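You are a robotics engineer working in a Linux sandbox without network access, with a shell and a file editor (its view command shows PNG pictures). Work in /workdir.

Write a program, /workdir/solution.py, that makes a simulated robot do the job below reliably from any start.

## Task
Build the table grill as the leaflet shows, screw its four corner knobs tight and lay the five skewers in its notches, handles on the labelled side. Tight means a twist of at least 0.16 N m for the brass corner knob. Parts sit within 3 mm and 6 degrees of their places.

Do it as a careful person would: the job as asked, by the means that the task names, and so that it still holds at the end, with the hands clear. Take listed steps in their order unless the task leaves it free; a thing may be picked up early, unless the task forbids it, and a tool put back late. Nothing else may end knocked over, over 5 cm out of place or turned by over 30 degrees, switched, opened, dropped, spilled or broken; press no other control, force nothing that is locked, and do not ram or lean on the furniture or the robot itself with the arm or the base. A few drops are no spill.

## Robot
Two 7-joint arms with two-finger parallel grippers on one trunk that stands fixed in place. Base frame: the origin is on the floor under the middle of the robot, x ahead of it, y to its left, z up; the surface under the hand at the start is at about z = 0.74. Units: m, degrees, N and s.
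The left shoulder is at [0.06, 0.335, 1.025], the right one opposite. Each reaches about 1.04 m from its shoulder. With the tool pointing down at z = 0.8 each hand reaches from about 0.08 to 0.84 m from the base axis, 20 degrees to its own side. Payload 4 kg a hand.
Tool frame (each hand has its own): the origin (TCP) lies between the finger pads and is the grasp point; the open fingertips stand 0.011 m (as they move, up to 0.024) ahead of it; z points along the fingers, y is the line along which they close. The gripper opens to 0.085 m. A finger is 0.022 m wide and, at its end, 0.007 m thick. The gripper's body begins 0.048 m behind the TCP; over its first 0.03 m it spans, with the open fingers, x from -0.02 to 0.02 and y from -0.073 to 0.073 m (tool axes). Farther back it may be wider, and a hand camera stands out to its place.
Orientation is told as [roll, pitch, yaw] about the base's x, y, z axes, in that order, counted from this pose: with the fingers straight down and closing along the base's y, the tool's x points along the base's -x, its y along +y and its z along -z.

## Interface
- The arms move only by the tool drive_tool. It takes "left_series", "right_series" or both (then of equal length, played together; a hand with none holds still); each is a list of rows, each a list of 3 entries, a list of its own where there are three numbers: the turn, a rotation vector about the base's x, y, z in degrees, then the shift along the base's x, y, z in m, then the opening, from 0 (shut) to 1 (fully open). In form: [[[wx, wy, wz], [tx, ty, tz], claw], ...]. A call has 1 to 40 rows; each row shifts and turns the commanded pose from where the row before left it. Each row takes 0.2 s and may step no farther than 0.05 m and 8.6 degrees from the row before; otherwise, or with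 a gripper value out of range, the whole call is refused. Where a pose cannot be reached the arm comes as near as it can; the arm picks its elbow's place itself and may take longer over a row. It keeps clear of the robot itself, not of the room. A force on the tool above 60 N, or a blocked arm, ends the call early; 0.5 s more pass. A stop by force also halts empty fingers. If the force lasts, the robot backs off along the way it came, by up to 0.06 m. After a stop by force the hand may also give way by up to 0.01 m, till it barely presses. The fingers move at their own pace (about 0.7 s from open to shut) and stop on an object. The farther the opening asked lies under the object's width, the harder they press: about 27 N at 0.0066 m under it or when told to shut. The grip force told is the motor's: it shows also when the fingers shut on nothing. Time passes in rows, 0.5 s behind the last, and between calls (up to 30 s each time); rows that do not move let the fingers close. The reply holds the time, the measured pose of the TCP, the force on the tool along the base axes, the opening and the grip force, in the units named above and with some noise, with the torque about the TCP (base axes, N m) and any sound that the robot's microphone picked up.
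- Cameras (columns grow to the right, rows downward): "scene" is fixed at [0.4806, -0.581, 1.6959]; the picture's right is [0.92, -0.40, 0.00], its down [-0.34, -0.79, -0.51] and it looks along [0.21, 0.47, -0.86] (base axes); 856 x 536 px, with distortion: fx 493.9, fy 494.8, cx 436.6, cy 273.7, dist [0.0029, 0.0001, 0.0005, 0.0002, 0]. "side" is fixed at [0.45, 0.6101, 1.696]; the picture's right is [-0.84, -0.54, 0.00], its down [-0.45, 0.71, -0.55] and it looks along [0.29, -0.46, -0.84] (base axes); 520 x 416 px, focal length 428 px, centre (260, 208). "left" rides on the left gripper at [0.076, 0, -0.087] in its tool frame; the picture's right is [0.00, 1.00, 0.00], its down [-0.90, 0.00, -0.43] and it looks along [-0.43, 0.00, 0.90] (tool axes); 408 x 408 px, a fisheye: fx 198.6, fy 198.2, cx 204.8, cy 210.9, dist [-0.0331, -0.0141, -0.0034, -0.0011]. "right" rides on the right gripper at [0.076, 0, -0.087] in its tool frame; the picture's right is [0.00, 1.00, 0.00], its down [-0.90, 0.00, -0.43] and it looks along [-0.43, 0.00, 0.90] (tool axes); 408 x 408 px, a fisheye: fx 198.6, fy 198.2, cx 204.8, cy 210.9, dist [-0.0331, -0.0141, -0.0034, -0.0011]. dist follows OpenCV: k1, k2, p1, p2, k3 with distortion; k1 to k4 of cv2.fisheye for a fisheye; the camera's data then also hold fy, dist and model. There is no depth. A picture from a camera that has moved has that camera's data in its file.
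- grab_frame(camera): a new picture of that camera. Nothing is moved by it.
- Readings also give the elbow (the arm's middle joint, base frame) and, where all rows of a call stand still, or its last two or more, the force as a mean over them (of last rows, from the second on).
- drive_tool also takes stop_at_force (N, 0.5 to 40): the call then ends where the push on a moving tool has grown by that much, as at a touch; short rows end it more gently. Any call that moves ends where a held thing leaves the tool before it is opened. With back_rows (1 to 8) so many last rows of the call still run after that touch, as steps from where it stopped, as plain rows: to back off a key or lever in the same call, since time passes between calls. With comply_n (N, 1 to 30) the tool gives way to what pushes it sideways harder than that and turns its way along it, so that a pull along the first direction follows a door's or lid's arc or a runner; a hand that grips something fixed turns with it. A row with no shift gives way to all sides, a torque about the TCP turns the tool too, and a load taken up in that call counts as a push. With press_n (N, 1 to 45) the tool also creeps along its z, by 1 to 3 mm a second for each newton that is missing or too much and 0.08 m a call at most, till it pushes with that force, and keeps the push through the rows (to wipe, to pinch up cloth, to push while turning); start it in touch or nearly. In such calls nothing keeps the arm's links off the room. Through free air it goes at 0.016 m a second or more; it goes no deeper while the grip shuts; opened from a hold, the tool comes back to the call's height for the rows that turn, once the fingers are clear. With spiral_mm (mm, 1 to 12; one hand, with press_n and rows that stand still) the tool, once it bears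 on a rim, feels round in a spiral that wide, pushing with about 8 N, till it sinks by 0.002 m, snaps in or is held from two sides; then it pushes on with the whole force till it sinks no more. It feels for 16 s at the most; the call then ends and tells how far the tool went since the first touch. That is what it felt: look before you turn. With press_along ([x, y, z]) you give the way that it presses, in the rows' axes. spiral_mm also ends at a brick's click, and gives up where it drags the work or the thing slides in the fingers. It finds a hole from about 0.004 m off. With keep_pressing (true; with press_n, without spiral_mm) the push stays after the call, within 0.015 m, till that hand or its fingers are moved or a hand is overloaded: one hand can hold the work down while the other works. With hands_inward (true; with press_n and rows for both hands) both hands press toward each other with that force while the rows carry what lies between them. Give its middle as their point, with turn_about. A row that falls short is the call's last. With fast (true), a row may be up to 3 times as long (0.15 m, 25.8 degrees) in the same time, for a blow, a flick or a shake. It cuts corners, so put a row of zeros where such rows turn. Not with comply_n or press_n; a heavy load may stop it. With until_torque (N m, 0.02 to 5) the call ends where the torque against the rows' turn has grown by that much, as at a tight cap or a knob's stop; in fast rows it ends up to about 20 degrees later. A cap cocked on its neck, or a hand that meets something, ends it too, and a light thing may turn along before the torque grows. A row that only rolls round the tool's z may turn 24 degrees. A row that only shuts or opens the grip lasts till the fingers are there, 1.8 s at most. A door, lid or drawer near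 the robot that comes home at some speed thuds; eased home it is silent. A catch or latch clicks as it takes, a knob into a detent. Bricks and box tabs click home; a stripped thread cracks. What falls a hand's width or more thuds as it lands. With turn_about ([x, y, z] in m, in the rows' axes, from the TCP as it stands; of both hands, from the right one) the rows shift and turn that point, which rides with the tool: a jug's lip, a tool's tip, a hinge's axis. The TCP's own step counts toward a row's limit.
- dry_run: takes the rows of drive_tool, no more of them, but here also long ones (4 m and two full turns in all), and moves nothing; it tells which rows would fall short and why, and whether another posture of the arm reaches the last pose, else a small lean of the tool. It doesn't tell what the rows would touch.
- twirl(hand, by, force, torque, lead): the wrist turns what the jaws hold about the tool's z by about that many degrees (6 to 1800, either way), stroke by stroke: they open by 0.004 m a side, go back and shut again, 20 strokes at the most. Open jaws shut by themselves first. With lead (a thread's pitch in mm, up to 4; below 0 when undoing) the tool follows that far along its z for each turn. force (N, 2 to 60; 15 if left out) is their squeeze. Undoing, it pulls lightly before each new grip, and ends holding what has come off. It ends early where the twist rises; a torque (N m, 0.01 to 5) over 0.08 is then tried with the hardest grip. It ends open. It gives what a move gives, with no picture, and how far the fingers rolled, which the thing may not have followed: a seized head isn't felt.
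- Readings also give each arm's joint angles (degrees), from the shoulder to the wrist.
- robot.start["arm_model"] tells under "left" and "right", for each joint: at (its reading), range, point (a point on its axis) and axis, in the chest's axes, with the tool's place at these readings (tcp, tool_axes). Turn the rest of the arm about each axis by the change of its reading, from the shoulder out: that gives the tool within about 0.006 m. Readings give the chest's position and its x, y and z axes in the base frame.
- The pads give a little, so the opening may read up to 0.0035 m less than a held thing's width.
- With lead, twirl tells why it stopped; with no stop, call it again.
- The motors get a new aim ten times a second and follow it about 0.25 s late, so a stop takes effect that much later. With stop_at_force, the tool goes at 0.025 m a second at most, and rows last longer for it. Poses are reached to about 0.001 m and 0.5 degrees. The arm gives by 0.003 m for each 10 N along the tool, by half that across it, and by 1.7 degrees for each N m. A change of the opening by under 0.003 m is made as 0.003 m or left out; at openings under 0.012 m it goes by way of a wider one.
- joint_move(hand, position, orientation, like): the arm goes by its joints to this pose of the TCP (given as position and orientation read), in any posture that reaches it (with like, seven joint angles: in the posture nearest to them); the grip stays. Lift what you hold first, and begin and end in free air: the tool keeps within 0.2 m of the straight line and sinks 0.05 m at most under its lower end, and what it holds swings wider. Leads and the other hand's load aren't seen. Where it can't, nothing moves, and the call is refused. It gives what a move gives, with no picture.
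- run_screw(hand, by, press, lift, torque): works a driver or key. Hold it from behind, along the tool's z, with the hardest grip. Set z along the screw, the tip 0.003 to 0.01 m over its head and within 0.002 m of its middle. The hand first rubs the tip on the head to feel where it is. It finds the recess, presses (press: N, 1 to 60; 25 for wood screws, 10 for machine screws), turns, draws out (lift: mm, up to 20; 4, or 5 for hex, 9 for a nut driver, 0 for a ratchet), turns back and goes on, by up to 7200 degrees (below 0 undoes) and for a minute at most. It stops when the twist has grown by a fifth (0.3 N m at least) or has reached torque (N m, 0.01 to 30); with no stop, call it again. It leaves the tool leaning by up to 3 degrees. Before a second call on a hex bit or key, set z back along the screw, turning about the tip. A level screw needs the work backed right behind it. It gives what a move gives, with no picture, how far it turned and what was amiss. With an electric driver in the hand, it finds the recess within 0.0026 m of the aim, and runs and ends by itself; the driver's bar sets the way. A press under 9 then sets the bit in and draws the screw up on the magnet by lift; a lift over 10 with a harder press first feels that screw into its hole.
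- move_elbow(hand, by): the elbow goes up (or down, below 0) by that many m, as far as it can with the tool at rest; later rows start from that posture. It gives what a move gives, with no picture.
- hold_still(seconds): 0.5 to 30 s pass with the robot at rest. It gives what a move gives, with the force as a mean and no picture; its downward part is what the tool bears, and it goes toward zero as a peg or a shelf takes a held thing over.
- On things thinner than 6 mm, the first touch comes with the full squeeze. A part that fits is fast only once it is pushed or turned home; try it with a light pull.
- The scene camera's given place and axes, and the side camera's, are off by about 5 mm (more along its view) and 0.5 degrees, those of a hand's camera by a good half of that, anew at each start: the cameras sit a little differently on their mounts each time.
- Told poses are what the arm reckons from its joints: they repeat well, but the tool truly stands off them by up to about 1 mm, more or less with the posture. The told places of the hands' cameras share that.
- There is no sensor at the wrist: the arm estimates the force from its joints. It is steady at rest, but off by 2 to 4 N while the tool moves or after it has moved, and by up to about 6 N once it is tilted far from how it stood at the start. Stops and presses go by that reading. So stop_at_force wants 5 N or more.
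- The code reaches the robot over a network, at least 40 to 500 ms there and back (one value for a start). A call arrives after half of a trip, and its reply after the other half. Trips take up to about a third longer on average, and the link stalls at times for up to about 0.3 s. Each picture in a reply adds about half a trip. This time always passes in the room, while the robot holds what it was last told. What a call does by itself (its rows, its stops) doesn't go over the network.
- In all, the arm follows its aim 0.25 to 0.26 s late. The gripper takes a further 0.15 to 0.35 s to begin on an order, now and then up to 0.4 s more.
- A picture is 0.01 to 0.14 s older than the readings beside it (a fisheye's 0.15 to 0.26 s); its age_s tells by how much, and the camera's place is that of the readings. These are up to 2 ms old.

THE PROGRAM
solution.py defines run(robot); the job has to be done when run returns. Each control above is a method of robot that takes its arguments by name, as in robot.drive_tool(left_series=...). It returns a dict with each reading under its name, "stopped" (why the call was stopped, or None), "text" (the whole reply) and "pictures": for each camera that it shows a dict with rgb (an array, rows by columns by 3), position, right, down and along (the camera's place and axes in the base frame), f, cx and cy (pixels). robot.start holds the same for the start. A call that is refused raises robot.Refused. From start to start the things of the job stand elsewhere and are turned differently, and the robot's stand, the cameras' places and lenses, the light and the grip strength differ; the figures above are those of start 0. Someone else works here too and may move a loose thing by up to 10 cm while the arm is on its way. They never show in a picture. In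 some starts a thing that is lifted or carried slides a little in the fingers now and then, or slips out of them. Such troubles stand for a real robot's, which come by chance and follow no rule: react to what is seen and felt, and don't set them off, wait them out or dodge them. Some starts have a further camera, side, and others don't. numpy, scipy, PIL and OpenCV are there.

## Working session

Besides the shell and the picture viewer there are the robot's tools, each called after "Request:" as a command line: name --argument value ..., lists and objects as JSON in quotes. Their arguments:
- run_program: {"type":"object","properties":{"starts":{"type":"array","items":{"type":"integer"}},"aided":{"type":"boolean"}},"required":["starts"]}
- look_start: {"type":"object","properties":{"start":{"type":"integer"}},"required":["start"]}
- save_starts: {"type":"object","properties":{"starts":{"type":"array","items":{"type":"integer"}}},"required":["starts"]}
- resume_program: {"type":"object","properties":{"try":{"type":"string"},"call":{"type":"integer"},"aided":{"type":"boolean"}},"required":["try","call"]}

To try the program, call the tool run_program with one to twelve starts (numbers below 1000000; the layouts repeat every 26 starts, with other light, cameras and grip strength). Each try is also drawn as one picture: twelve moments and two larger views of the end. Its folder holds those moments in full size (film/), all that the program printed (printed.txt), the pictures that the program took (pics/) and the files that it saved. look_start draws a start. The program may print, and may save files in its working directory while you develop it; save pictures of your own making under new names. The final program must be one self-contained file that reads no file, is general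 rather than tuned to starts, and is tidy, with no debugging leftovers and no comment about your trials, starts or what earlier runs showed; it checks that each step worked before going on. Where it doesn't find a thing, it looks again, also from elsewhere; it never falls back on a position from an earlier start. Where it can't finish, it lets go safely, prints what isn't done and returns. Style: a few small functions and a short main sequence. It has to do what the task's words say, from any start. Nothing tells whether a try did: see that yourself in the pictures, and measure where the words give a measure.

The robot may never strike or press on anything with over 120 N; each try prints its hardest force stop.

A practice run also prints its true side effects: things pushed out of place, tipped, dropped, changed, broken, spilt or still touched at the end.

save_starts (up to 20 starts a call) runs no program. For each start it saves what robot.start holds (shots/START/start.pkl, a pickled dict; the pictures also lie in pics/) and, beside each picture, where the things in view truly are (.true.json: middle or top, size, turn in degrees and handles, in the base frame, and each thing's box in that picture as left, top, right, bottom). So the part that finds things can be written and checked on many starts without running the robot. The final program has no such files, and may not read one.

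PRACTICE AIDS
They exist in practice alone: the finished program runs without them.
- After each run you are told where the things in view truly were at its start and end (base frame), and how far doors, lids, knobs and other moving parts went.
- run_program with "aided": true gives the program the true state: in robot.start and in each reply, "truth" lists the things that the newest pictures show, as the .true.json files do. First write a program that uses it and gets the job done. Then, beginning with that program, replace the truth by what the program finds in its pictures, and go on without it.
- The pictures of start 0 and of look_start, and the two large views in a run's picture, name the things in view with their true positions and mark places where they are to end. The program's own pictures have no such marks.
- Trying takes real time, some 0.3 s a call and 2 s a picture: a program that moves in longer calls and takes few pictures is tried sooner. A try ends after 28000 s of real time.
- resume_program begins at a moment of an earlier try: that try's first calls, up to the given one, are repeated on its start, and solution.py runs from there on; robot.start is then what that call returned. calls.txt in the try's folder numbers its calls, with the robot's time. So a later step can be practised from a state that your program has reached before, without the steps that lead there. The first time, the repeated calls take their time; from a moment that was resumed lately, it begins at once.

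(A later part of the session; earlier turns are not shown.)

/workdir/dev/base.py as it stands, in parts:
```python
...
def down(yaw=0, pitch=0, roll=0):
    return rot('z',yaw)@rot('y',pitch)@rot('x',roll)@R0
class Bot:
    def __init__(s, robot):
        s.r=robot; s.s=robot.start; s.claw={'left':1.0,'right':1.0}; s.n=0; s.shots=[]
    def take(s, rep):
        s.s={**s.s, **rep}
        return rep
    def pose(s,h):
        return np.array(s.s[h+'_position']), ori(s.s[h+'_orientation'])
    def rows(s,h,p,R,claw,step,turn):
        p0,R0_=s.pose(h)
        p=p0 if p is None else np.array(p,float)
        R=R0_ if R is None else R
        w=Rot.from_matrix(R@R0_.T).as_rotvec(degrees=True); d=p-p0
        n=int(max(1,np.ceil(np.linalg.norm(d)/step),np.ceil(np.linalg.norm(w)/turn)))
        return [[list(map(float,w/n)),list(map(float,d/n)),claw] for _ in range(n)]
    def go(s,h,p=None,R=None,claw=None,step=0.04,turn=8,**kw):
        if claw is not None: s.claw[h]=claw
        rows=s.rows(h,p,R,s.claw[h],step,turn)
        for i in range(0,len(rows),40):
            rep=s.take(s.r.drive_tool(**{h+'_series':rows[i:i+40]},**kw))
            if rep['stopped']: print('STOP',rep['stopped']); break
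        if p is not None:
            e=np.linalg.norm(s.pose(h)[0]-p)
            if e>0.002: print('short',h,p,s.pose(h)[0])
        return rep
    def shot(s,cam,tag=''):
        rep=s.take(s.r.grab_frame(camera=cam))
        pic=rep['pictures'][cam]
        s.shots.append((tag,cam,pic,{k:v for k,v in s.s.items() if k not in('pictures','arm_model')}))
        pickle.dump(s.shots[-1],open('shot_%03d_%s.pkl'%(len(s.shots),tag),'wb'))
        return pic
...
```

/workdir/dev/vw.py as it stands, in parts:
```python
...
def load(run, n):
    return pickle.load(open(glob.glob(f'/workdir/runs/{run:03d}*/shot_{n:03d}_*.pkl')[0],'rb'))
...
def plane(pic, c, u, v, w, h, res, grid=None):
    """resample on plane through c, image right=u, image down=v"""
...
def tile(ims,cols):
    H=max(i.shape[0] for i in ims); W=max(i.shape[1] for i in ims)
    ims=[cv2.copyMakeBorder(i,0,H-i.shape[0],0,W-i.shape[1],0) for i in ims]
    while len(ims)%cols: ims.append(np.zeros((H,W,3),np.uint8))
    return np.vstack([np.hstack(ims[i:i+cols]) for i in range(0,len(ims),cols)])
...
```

View /workdir/tmp/v.png

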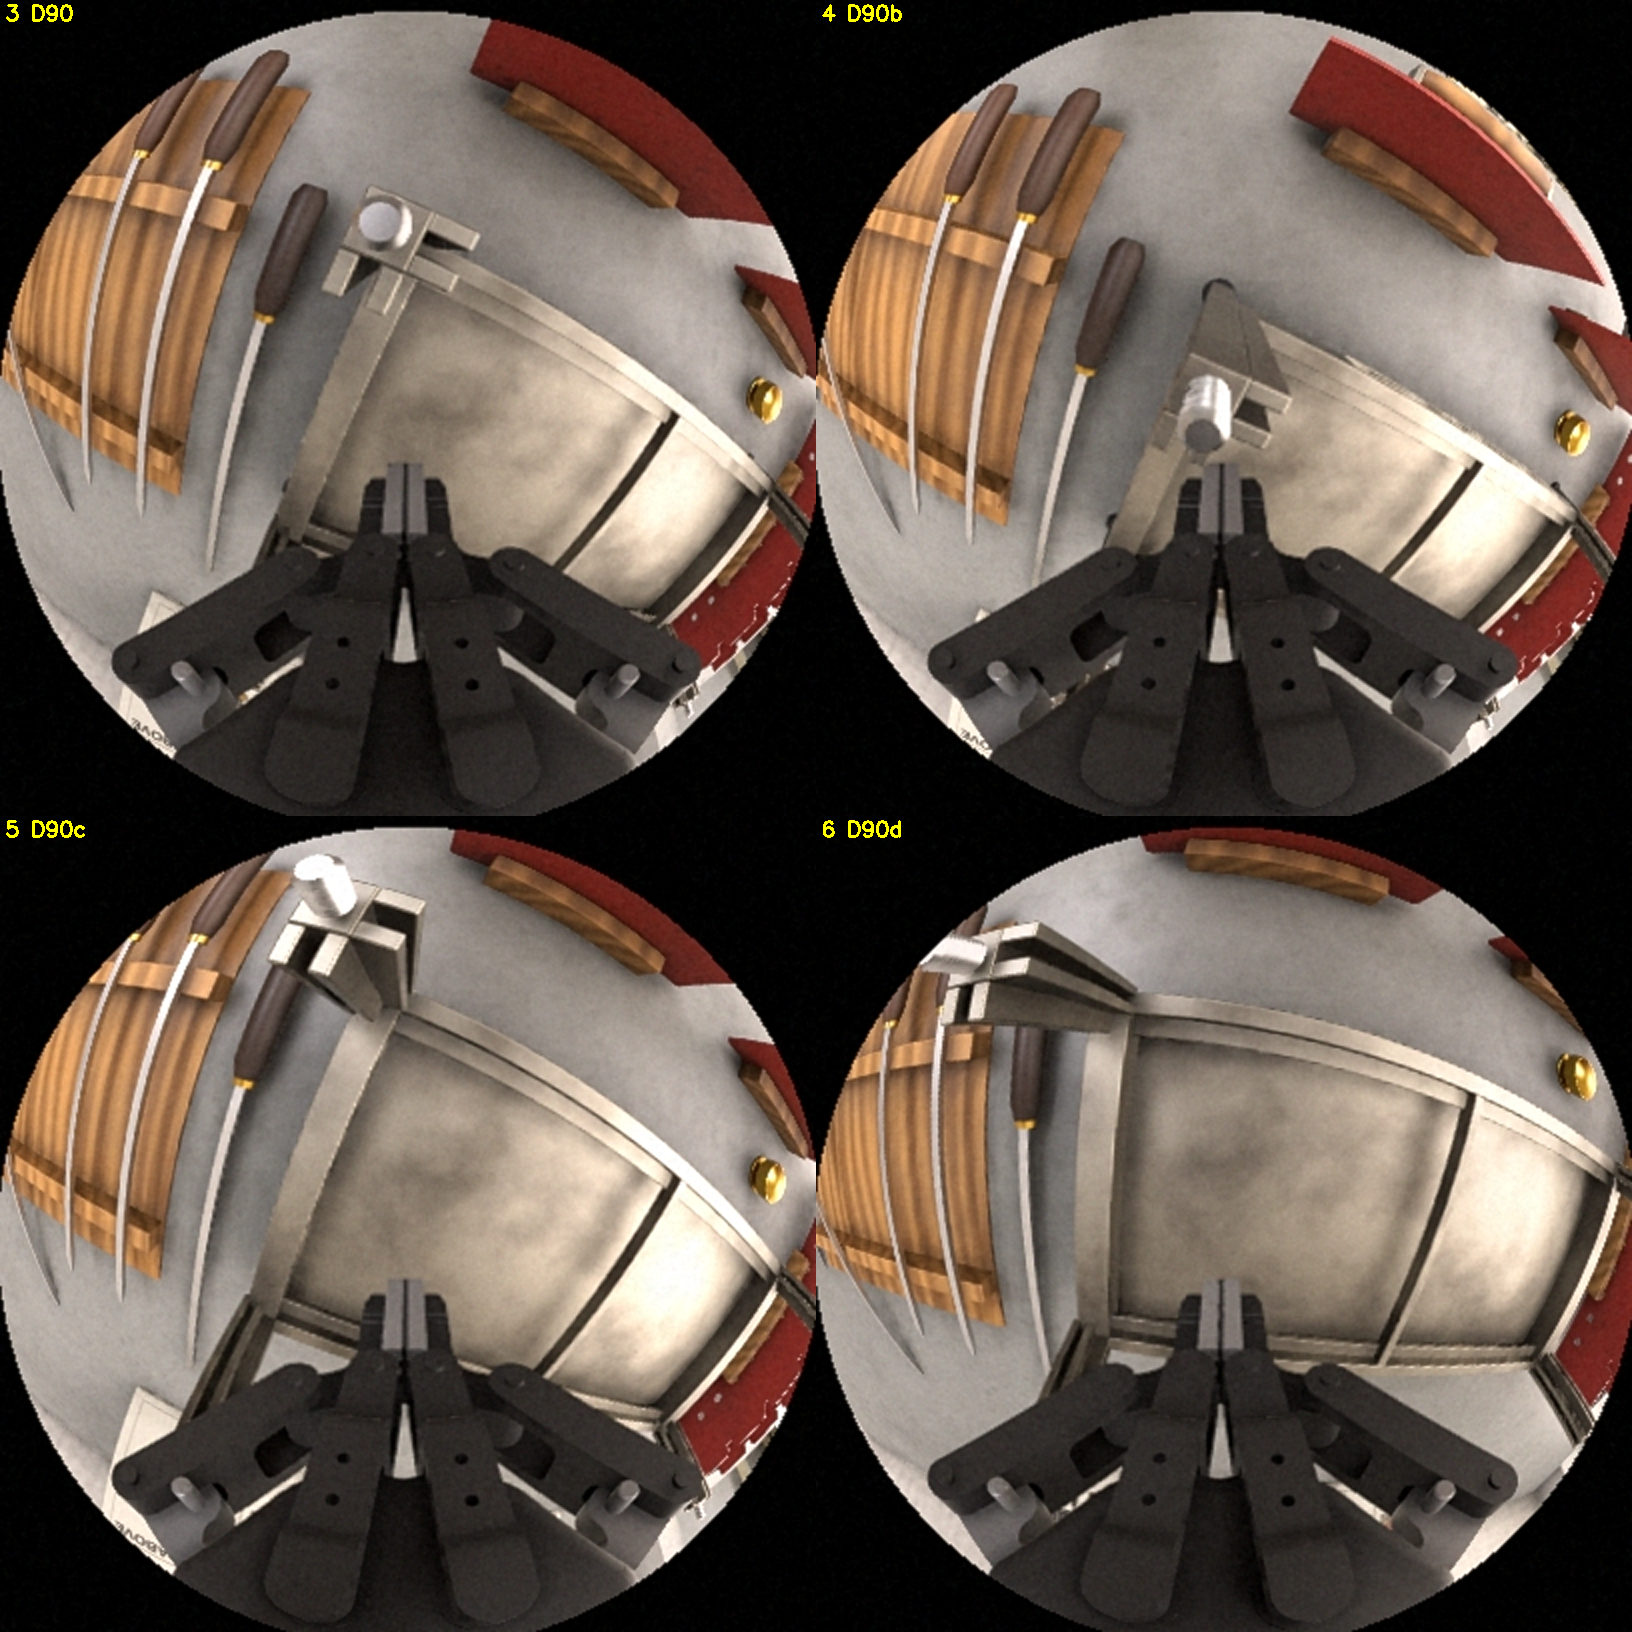

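View /workdir/tmp/v2.png

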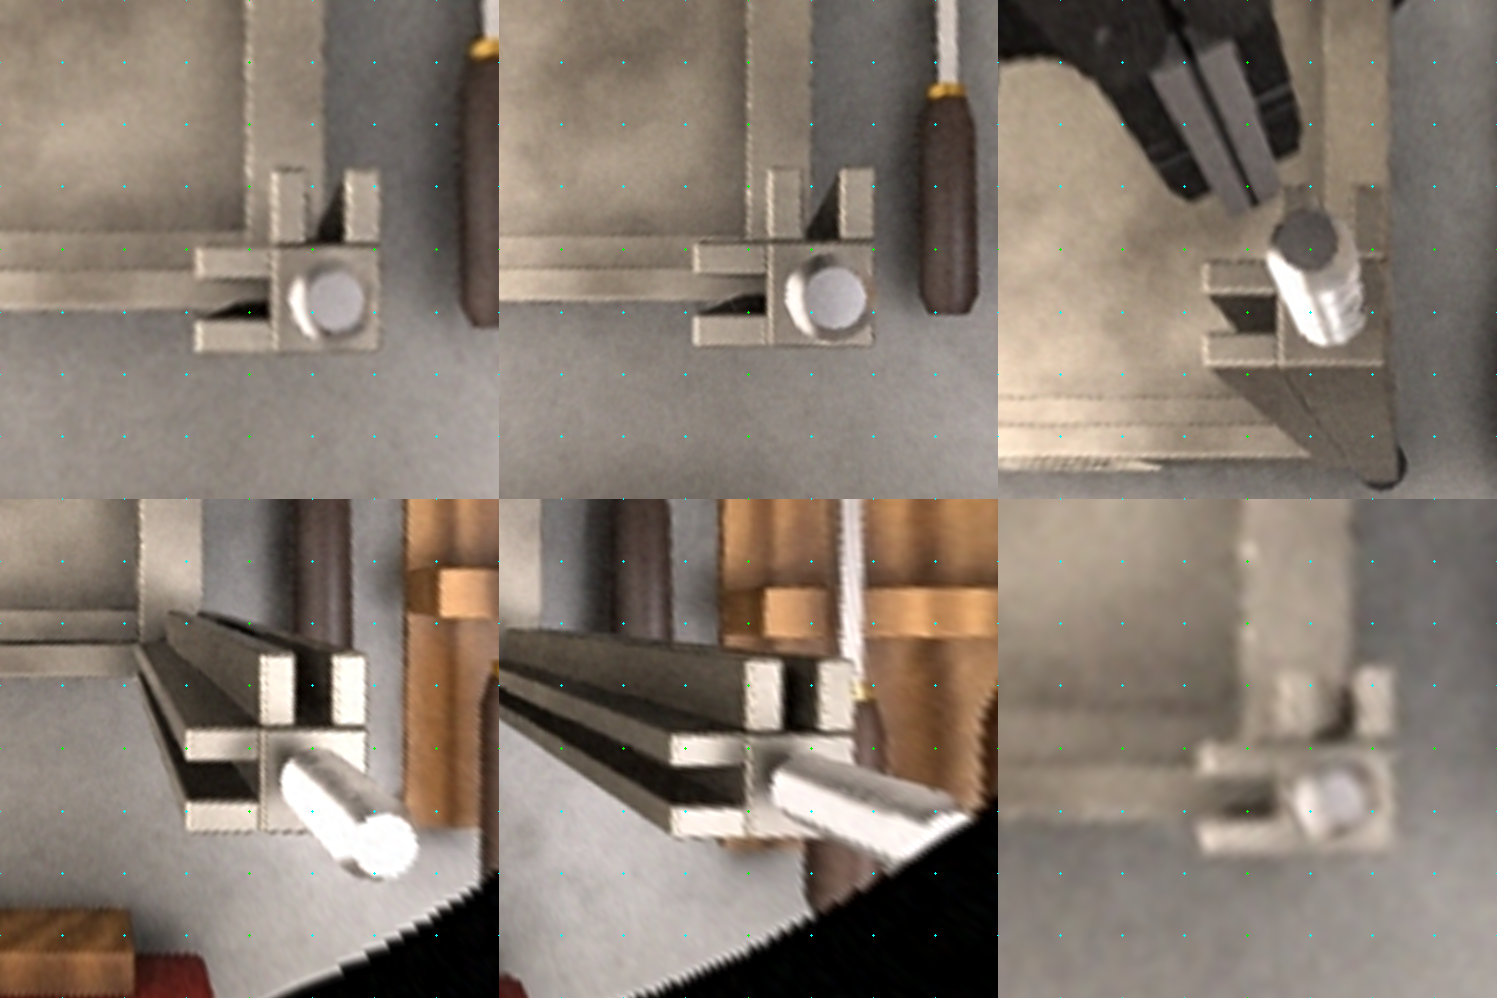

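```bash
cd /workdir; python3 dev/vw.py 5 12,16,19,20,23,25 1.6 3 tmp/v.png; cat > tmp/a.py <<'E'
import sys; sys.path.insert(0,'dev')
from vw import *
ims=[]
tag,cam,pic,st=load(5,18)
ims.append(plane(pic,(0.55,0.013,1.05),(1,0,0),(0,-0.5,-0.86),0.06,0.06,0.0001,0.01))
tag,cam,pic,st=load(5,15)
ims.append(plane(pic,(0.523,-0.345,0.752),(0,-1,0),(-0.75,0,-0.66),0.06,0.06,0.0001,0.01))
tag,cam,pic,st=load(4,23)
ims.append(plane(pic,(0.523,-0.345,0.752),(0,-1,0),(-0.5,0,-0.86),0.06,0.06,0.0001,0.01))
cv2.imwrite('tmp/v2.png',tile(ims,3))
E
python3 tmp/a.py
```

```text
(no output)
```

View /workdir/tmp/v.png

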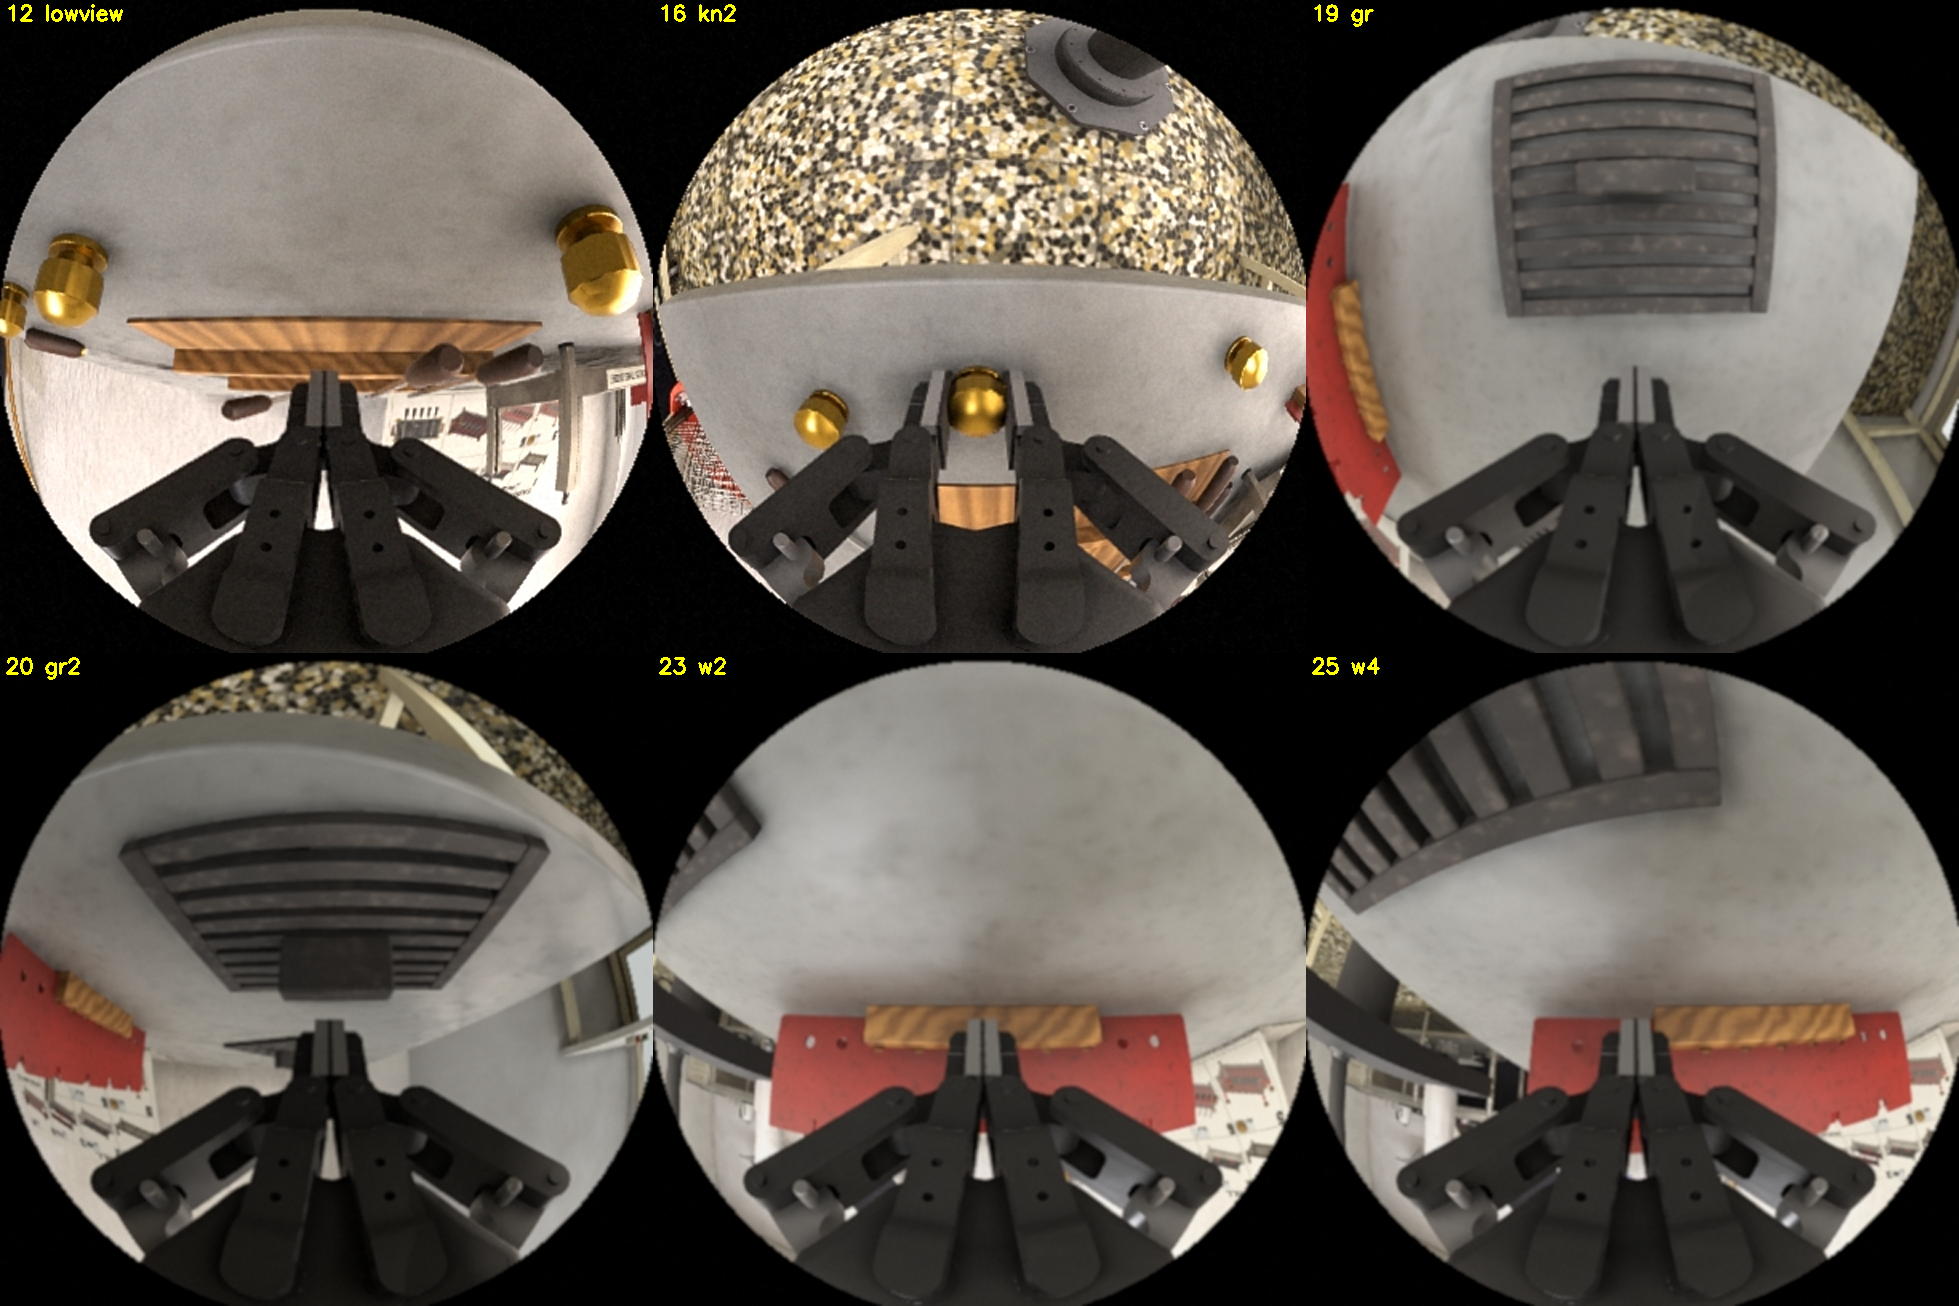

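View /workdir/tmp/v2.png

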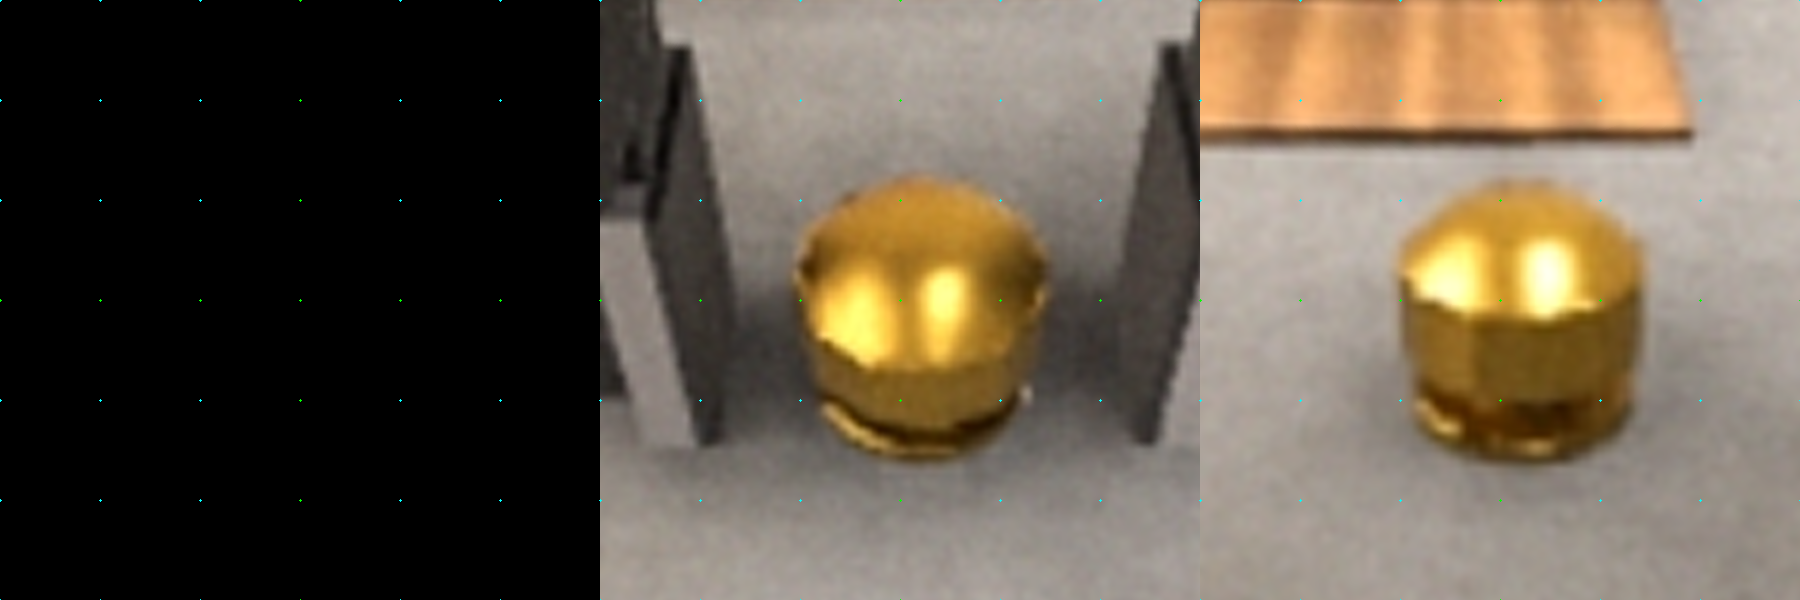

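```bash
cd /workdir; cat > dev/e3.py <<'E'
def run(robot):
    b=Bot(robot)
    b.go('right',[0.45,-0.45,1.05],down(0))
    b.go('left',[0.58,0.27,0.95],down(0),claw=0); b.shot('left','c0')
    b.go('left',[0.57,0.27,0.83],down(0)); b.shot('left','c1')
    b.go('left',[0.52,0.20,0.90],down(90))
    b.go('left',[0.52,0.15,0.83],down(90)); b.shot('left','b0')
    b.go('left',[0.52,0.16,0.83],down(90,-45)); b.shot('left','c2')
    b.go('left',[0.52,-0.06,0.86],down(90,-45))
    b.go('left',[0.535,-0.06,0.79],down(90,-45)); b.shot('left','b1')
    b.go('left',[0.52,-0.06,0.9],down(90,-45))
    b.go('left',[0.58,0.05,0.9],down(0)); b.shot('left','b2')
    b.go('left',[0.643,0.162,0.92],down(0),claw=0.5)
    b.go('left',[0.643,0.162,0.85],down(0),step=0.02)
    rep=b.go('left',claw=0); print(rep['text'])
    for i in range(4):
        p,_=b.pose('left')
        rep=b.go('left',p+[-0.004,0,0],step=0.001); print(rep['left_position'],rep['left_force'],rep['left_ft_torque'],[t for t in rep.get('truth',[]) if 'pan' in t['name']])
    b.go('left',claw=0.5)
    p,_=b.pose('left')
    b.go('left',p+[0,0,0.1]); b.shot('left','end')
    print([t for t in b.s['truth'] if 'pan' in t['name'] or 'end' in t['name']])
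E
cat dev/base.py dev/e3.py > solution.py
```

```text
(no output)
```

Request:
run_program --starts '[5]' --aided true

```text
start 5: the program ran to its end; ended at 41 s after 26 calls; force stops 0; side effects: none; picture: runs/006_start5/film.png
truly, at the start (base frame, m): notched grill wall middle [0.672, 0.245, 0.778], turned 0.0 degrees; grill end wall middle [0.515, 0.269, 0.747], turned 88.0 degrees; cast charcoal grate middle [0.647, 0.43, 0.754], turned -66.0 degrees; notched grill wall middle [0.67, 0.297, 0.778], turned 0.0 degrees; grill end wall middle [0.544, 0.051, 0.761], turned 77.0 degrees; cast charcoal grate middle [0.837, 0.453, 0.754], turned -1.0 degrees; dark-handled skewer middle [0.7, -0.177, 0.76], turned -90.0 degrees; dark-handled skewer middle [0.7, -0.221, 0.76], turned -90.0 degrees; dark-handled skewer middle [0.7, -0.265, 0.76], turned -90.0 degrees; dark-handled skewer middle [0.647, -0.426, 0.745], turned -86.0 degrees; dark-handled skewer middle [0.726, -0.338, 0.76], turned 108.0 degrees; brass corner knob middle [0.587, -0.065, 0.752], turned -2.0 degrees; brass corner knob middle [0.519, -0.074, 0.752], turned -13.0 degrees; brass corner knob middle [0.53, -0.129, 0.752], turned 53.0 degrees; brass corner knob middle [0.511, -0.34, 0.752], turned 157.0 degrees; table grill pan middle [0.705, 0.035, 0.801], turned -90.0 degrees
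truly, at the end (base frame, m): notched grill wall middle [0.672, 0.245, 0.778], turned 0.0 degrees; grill end wall middle [0.515, 0.269, 0.747], turned 88.0 degrees; cast charcoal grate middle [0.647, 0.43, 0.754], turned -66.0 degrees; notched grill wall middle [0.67, 0.297, 0.778], turned 0.0 degrees; grill end wall middle [0.544, 0.051, 0.761], turned 77.0 degrees; cast charcoal grate middle [0.837, 0.453, 0.754], turned -1.0 degrees; dark-handled skewer middle [0.7, -0.177, 0.76], turned -90.0 degrees; dark-handled skewer middle [0.7, -0.221, 0.76], turned -90.0 degrees; dark-handled skewer middle [0.7, -0.265, 0.76], turned -90.0 degrees; dark-handled skewer middle [0.647, -0.426, 0.745], turned -86.0 degrees; dark-handled skewer middle [0.726, -0.338, 0.76], turned 108.0 degrees; brass corner knob middle [0.587, -0.065, 0.752], turned -2.0 degrees; brass corner knob middle [0.519, -0.074, 0.752], turned -13.0 degrees; brass corner knob middle [0.53, -0.129, 0.752], turned 53.0 degrees; brass corner knob middle [0.511, -0.34, 0.752], turned 157.0 degrees; table grill pan middle [0.699, 0.037, 0.801], turned -88.0 degrees
short left [0.52, -0.06, 0.86] [ 0.5195 -0.0239  0.8563]
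short left [0.535, -0.06, 0.79] [ 0.5202 -0.0257  0.8474]
short left [0.52, -0.06, 0.9] [ 0.5198 -0.0263  0.8508]
time: 29.3
left_position: [0.6429, 0.1613, 0.85]
left_orientation: [0.1, -0.4, 0.0]
left_force: [-0.1, -1.5, 1.5]
left_mean force: [-0.39, 0.01, 1.73]
left_ft_torque: [-0.07, -0.18, 0.13]
left_finger_gap: 0.0157
left_grip_force: 20.7
left_joint angles: [16.0, 49.9, -0.2, 65.9, 0.4, 63.9, 163.7]
left_elbow: [0.3712, 0.2471, 1.2961]
right_position: [0.4503, -0.4496, 1.0498]
right_orientation: [-0.1, 0.0, 0.0]
right_force: [-1.0, -1.0, 0.0]
right_mean force: [-0.94, -0.94, -0.09]
right_ft_torque: [0.08, -0.16, 0.07]
right_finger_gap: 0.0853
right_grip_force: 0.1
right_joint angles: [-58.7, 24.8, -61.9, 88.0, 22.1, 80.5, 175.2]
right_elbow: [0.1419, -0.4811, 1.409]
left joints allow a turn about the tool's z of: [40.0, -360.0]
chest position: [-0.0003, -0.0001, 1.0248]
chest axes: [[1.0, 0.0, 0.0], [0.0, 1.0, 0.0001], [0.0, -0.0001, 1.0]]
short left [0.6389 0.1613 0.85  ] [0.6427 0.1614 0.85  ]
[0.6427, 0.1614, 0.85] [6.1, -2.8, 1.5] [-0.11, -0.18, 0.12] [{'name': 'table grill pan', 'centre': [0.705, 0.035, 0.801], 'size': [0.274, 0.144, 0.122], 'yaw': -90.0, 'tilt': 0, 'foot_top_z': [0.74, 0.862]}]
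[0.6385, 0.1615, 0.8499] [5.9, -1.9, 0.7] [-0.19, -0.25, 0.28] [{'name': 'table grill pan', 'centre': [0.703, 0.036, 0.801], 'size': [0.274, 0.144, 0.122], 'yaw': -89.0, 'tilt': 0, 'foot_top_z': [0.74, 0.862]}]
[0.6353, 0.1617, 0.8503] [8.6, -3.0, 1.0] [0.09, -0.07, 0.28] [{'name': 'table grill pan', 'centre': [0.701, 0.037, 0.801], 'size': [0.274, 0.144, 0.122], 'yaw': -89.0, 'tilt': 0, 'foot_top_z': [0.74, 0.862]}]
[0.6319, 0.1616, 0.8501] [7.8, -3.5, 0.9] [0.11, -0.14, 0.39] [{'name': 'table grill pan', 'centre': [0.699, 0.037, 0.801], 'size': [0.274, 0.144, 0.122], 'yaw': -88.0, 'tilt': 0, 'foot_top_z': [0.74, 0.862]}]
short left [0.6319 0.1617 0.95  ] [0.6269 0.1627 0.9494]
[{'name': 'grill end wall', 'centre': [0.515, 0.269, 0.747], 'size': [0.119, 0.03, 0.07], 'yaw': 88.0, 'tilt': 59, 'foot_top_z': [0.716, 0.778]}, {'name': 'grill end wall', 'centre': [0.544, 0.051, 0.761], 'size': [0.119, 0.03, 0.07], 'yaw': 77.0, 'tilt': 36, 'foot_top_z': [0.724, 0.798]}, {'name': 'table grill pan', 'centre': [0.699, 0.037, 0.801], 'size': [0.274, 0.144, 0.122], 'yaw': -88.0, 'tilt': 0, 'foot_top_z': [0.74, 0.862]}]
```

```bash
cd /workdir; python3 dev/vw.py 6 1,2,3,4,5,6 1.6 3 tmp/v.png
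```

```text
(no output)
```

View /workdir/tmp/v.png

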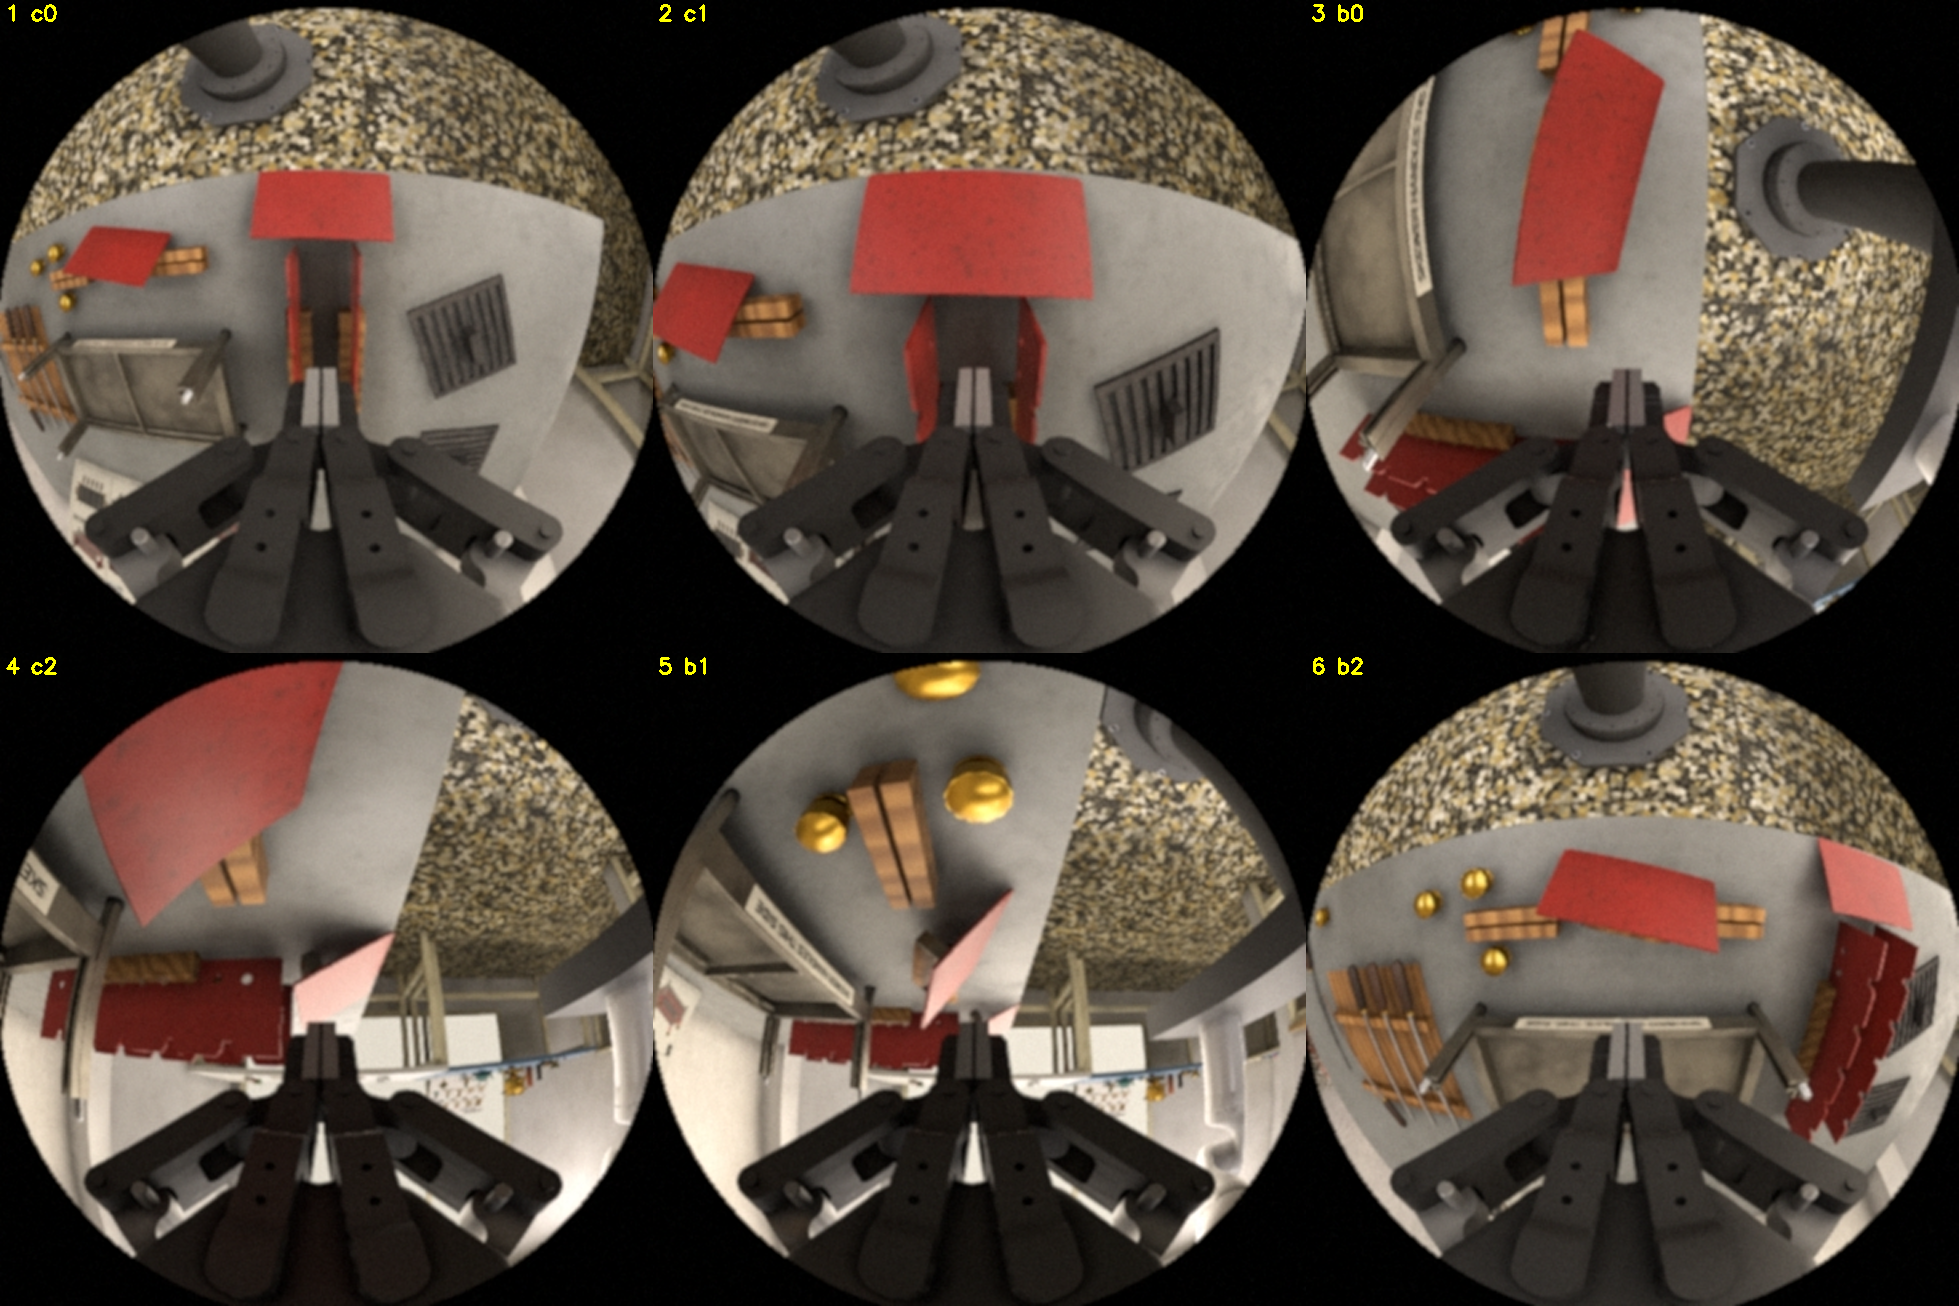

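```bash
cd /workdir; cat >> dev/vw.py <<'E'
def ray(pic,uv):
    uv=np.asarray(uv,float); M=np.array([pic['right'],pic['down'],pic['along']],float)
    x=(uv[...,0]-pic['cx'])/pic['f']; y=(uv[...,1]-pic['cy'])/pic.get('fy',pic['f'])
    if pic.get('model')=='fisheye':
        d=pic['dist']; r=np.hypot(x,y)+1e-12; t=r.copy()
        for _ in range(12):
            t2=t*t; t=r/(1+t2*(d[0]+t2*(d[1]+t2*(d[2]+t2*d[3]))))
        q=np.stack([x/r*np.sin(t),y/r*np.sin(t),np.cos(t)],-1)
    else:
        q=np.stack([x,y,np.ones_like(x)],-1); q/=np.linalg.norm(q,axis=-1,keepdims=True)
    return q@M
def tri(obs):
    A=np.zeros((3,3)); b=np.zeros(3)
    for pic,uv in obs:
        d=ray(pic,uv); Q=np.eye(3)-np.outer(d,d); A+=Q; b+=Q@pic['position']
    return np.linalg.solve(A,b)
E
cat > tmp/a.py <<'E'
import sys; sys.path.insert(0,'dev')
from vw import *
sc=pickle.load(open('shots/9/start.pkl','rb'))['pictures']['scene']
h=load(4,18)[2]
for a,b in (((259,154),(1133-653,1135-653)),((327,291),(1107-653,880-653)),((450,206),(757-653,881-653))):
    print(tri([(sc,a),(h,np.array(b)/1.6)]))
E
python3 tmp/a.py
```

```text
[1.07179902 0.26390855 1.00974565]
[0.95789273 0.24429667 0.7321155 ]
[ 1.00214063 -0.28521729  0.64140061]
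```

```bash
cd /workdir; cat > tmp/a.py <<'E'
import sys; sys.path.insert(0,'dev')
from vw import *
sc=pickle.load(open('shots/9/start.pkl','rb'))['pictures']['scene']
s2=pickle.load(open('shots/12/start.pkl','rb'))['pictures']['scene']
for a,b in (((259,154),(565,99)),((399,89),(692,228)),((450,206),(577,347)),((327,291),(490,208))):
    print(tri([(sc,a),(s2,b)]))
E
python3 tmp/a.py
```

```text
[1.06730495 0.2457022  0.98636322]
[ 1.09938689 -0.20267393  0.97727299]
[ 0.95844226 -0.21625176  0.69401074]
[0.9268914  0.23385517 0.7072087 ]
```

```bash
cd /workdir; cat > tmp/a.py <<'E'
import sys; sys.path.insert(0,'dev')
from vw import *
sc=pickle.load(open('shots/9/start.pkl','rb'))['pictures']['scene']
s2=pickle.load(open('shots/12/start.pkl','rb'))['pictures']['scene']
s3=pickle.load(open('shots/2/start.pkl','rb'))['pictures']['scene']
s4=pickle.load(open('shots/16/start.pkl','rb'))['pictures']['scene']
def onz(p,uv,z=0.74):
    d=ray(p,uv); return p['position']+d*(z-p['position'][2])/d[2]
for p,uvs in ((sc,((450,206),(327,291))),(s2,((577,347),(490,208))),(s3,((556,279),(469,191))),(s4,((439,209),(277,297)))):
    print([onz(p,uv).round(3) for uv in uvs])
h=load(4,18)[2]
print([onz(h,np.array(b)/1.6).round(3) for b in ((757-653,881-653),(1107-653,880-653))])
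E
python3 tmp/a.py
```

```text
[array([ 0.916, -0.155,  0.74 ]), array([0.945, 0.254, 0.74 ])]
[array([ 0.941, -0.243,  0.74 ]), array([0.878, 0.169, 0.74 ])]
[array([ 0.928, -0.184,  0.74 ]), array([0.865, 0.183, 0.74 ])]
[array([ 0.888, -0.044,  0.74 ]), array([0.918, 0.391, 0.74 ])]
[array([ 0.932, -0.182,  0.74 ]), array([0.957, 0.242, 0.74 ])]
```

```bash
cd /workdir; python3 - <<'E'
s=open('dev/base.py').read()
s=s.replace("s.n=0; s.shots=[]","s.n=0; s.shots=[]; s.cmd={h:s.pose(h) for h in ('left','right')}")
s=s.replace("p0,R0_=s.pose(h)\n","p0,R0_=s.cmd[h]\n")
s=s.replace("        n=int(max(1,","        s.cmd[h]=(p,R)\n        n=int(max(1,")
s=s.replace("if rep['stopped']: print('STOP',rep['stopped']); break","if rep['stopped'] or 'short' in rep['text']: print('STOP',rep['stopped'],[l for l in rep['text'].split('\\n') if 'short' in l]); s.cmd[h]=s.pose(h); break")
open('dev/base.py','w').write(s)
E
cat > dev/e4.py <<'E'
def run(robot):
    b=Bot(robot)
    b.go('left',[0.45,0.45,1.05],down(0))
    b.go('right',[0.7,-0.16,1.05],down(0,-60),claw=0)
    def over(h,c,yaw,pitch,tag):
        R=down(yaw,pitch); p=np.array(c)-R@np.array([0.076,0,-0.087])
        b.go(h,p,R,step=0.03); b.shot(h,tag); print(tag,p.round(4),b.pose(h)[0],b.s[h+'_orientation'],b.s[h+'_force'])
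    over('right',[0.82,-0.14,0.92],0,-70,'a')
    over('right',[0.88,-0.14,0.87],0,-70,'b')
    over('right',[0.905,-0.125,0.845],0,-70,'c')
    over('right',[0.905,-0.12,0.835],0,-70,'d')
    over('right',[0.905,-0.12,0.87],0,-70,'e')
    over('right',[0.91,-0.02,0.87],10,-55,'f')
    over('right',[0.91,-0.02,0.845],10,-55,'g')
    over('right',[0.85,-0.02,0.95],10,-55,'h')
    over('right',[0.93,0.05,0.97],25,-75,'i')
    b.go('right',[0.7,-0.16,1.05],down(0,-60))
    b.go('right',[0.6,-0.2,0.95],down(0))
    for i in range(6):
        b.go('right',[0.6+0.0003*i,-0.2+0.0003*i,0.95],down(0.1*i)); print(b.pose('right')[0],b.s['right_orientation'],b.s['right_force'],b.s['right_ft_torque'])
    for i in range(3):
        b.take(robot.hold_still(seconds=1)); print(b.pose('right')[0],b.s['right_orientation'])
    over('right',[0.60,0.03,0.96],-90,0,'p1')
    over('right',[0.68,0.03,0.96],-90,0,'p2')
    over('right',[0.68,-0.06,0.96],-180,0,'p3')
    over('right',[0.60,-0.16,0.96],-270,0,'p4')
    over('right',[0.56,-0.06,0.96],0,0,'p5')
    over('right',[0.60,-0.22,0.87],0,0,'s1')
    over('right',[0.70,-0.22,0.90],0,-20,'s2')
    over('right',[0.70,-0.30,0.90],20,-20,'s3')
    b.go('right',[0.5,-0.2,0.95],down(0))
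    b.go('right',[0.43,0.035,0.92],down(0,-80))
    b.go('right',[0.50,0.035,0.85],down(0,-80)); b.shot('right','low1')
    b.go('right',[0.50,-0.11,0.85],down(0,-80)); b.shot('right','low2')
    b.go('right',[0.50,-0.15,0.86],down(20,-70)); b.shot('right','low3')
E
cat dev/base.py dev/e4.py > solution.py
```

```text
(no output)
```

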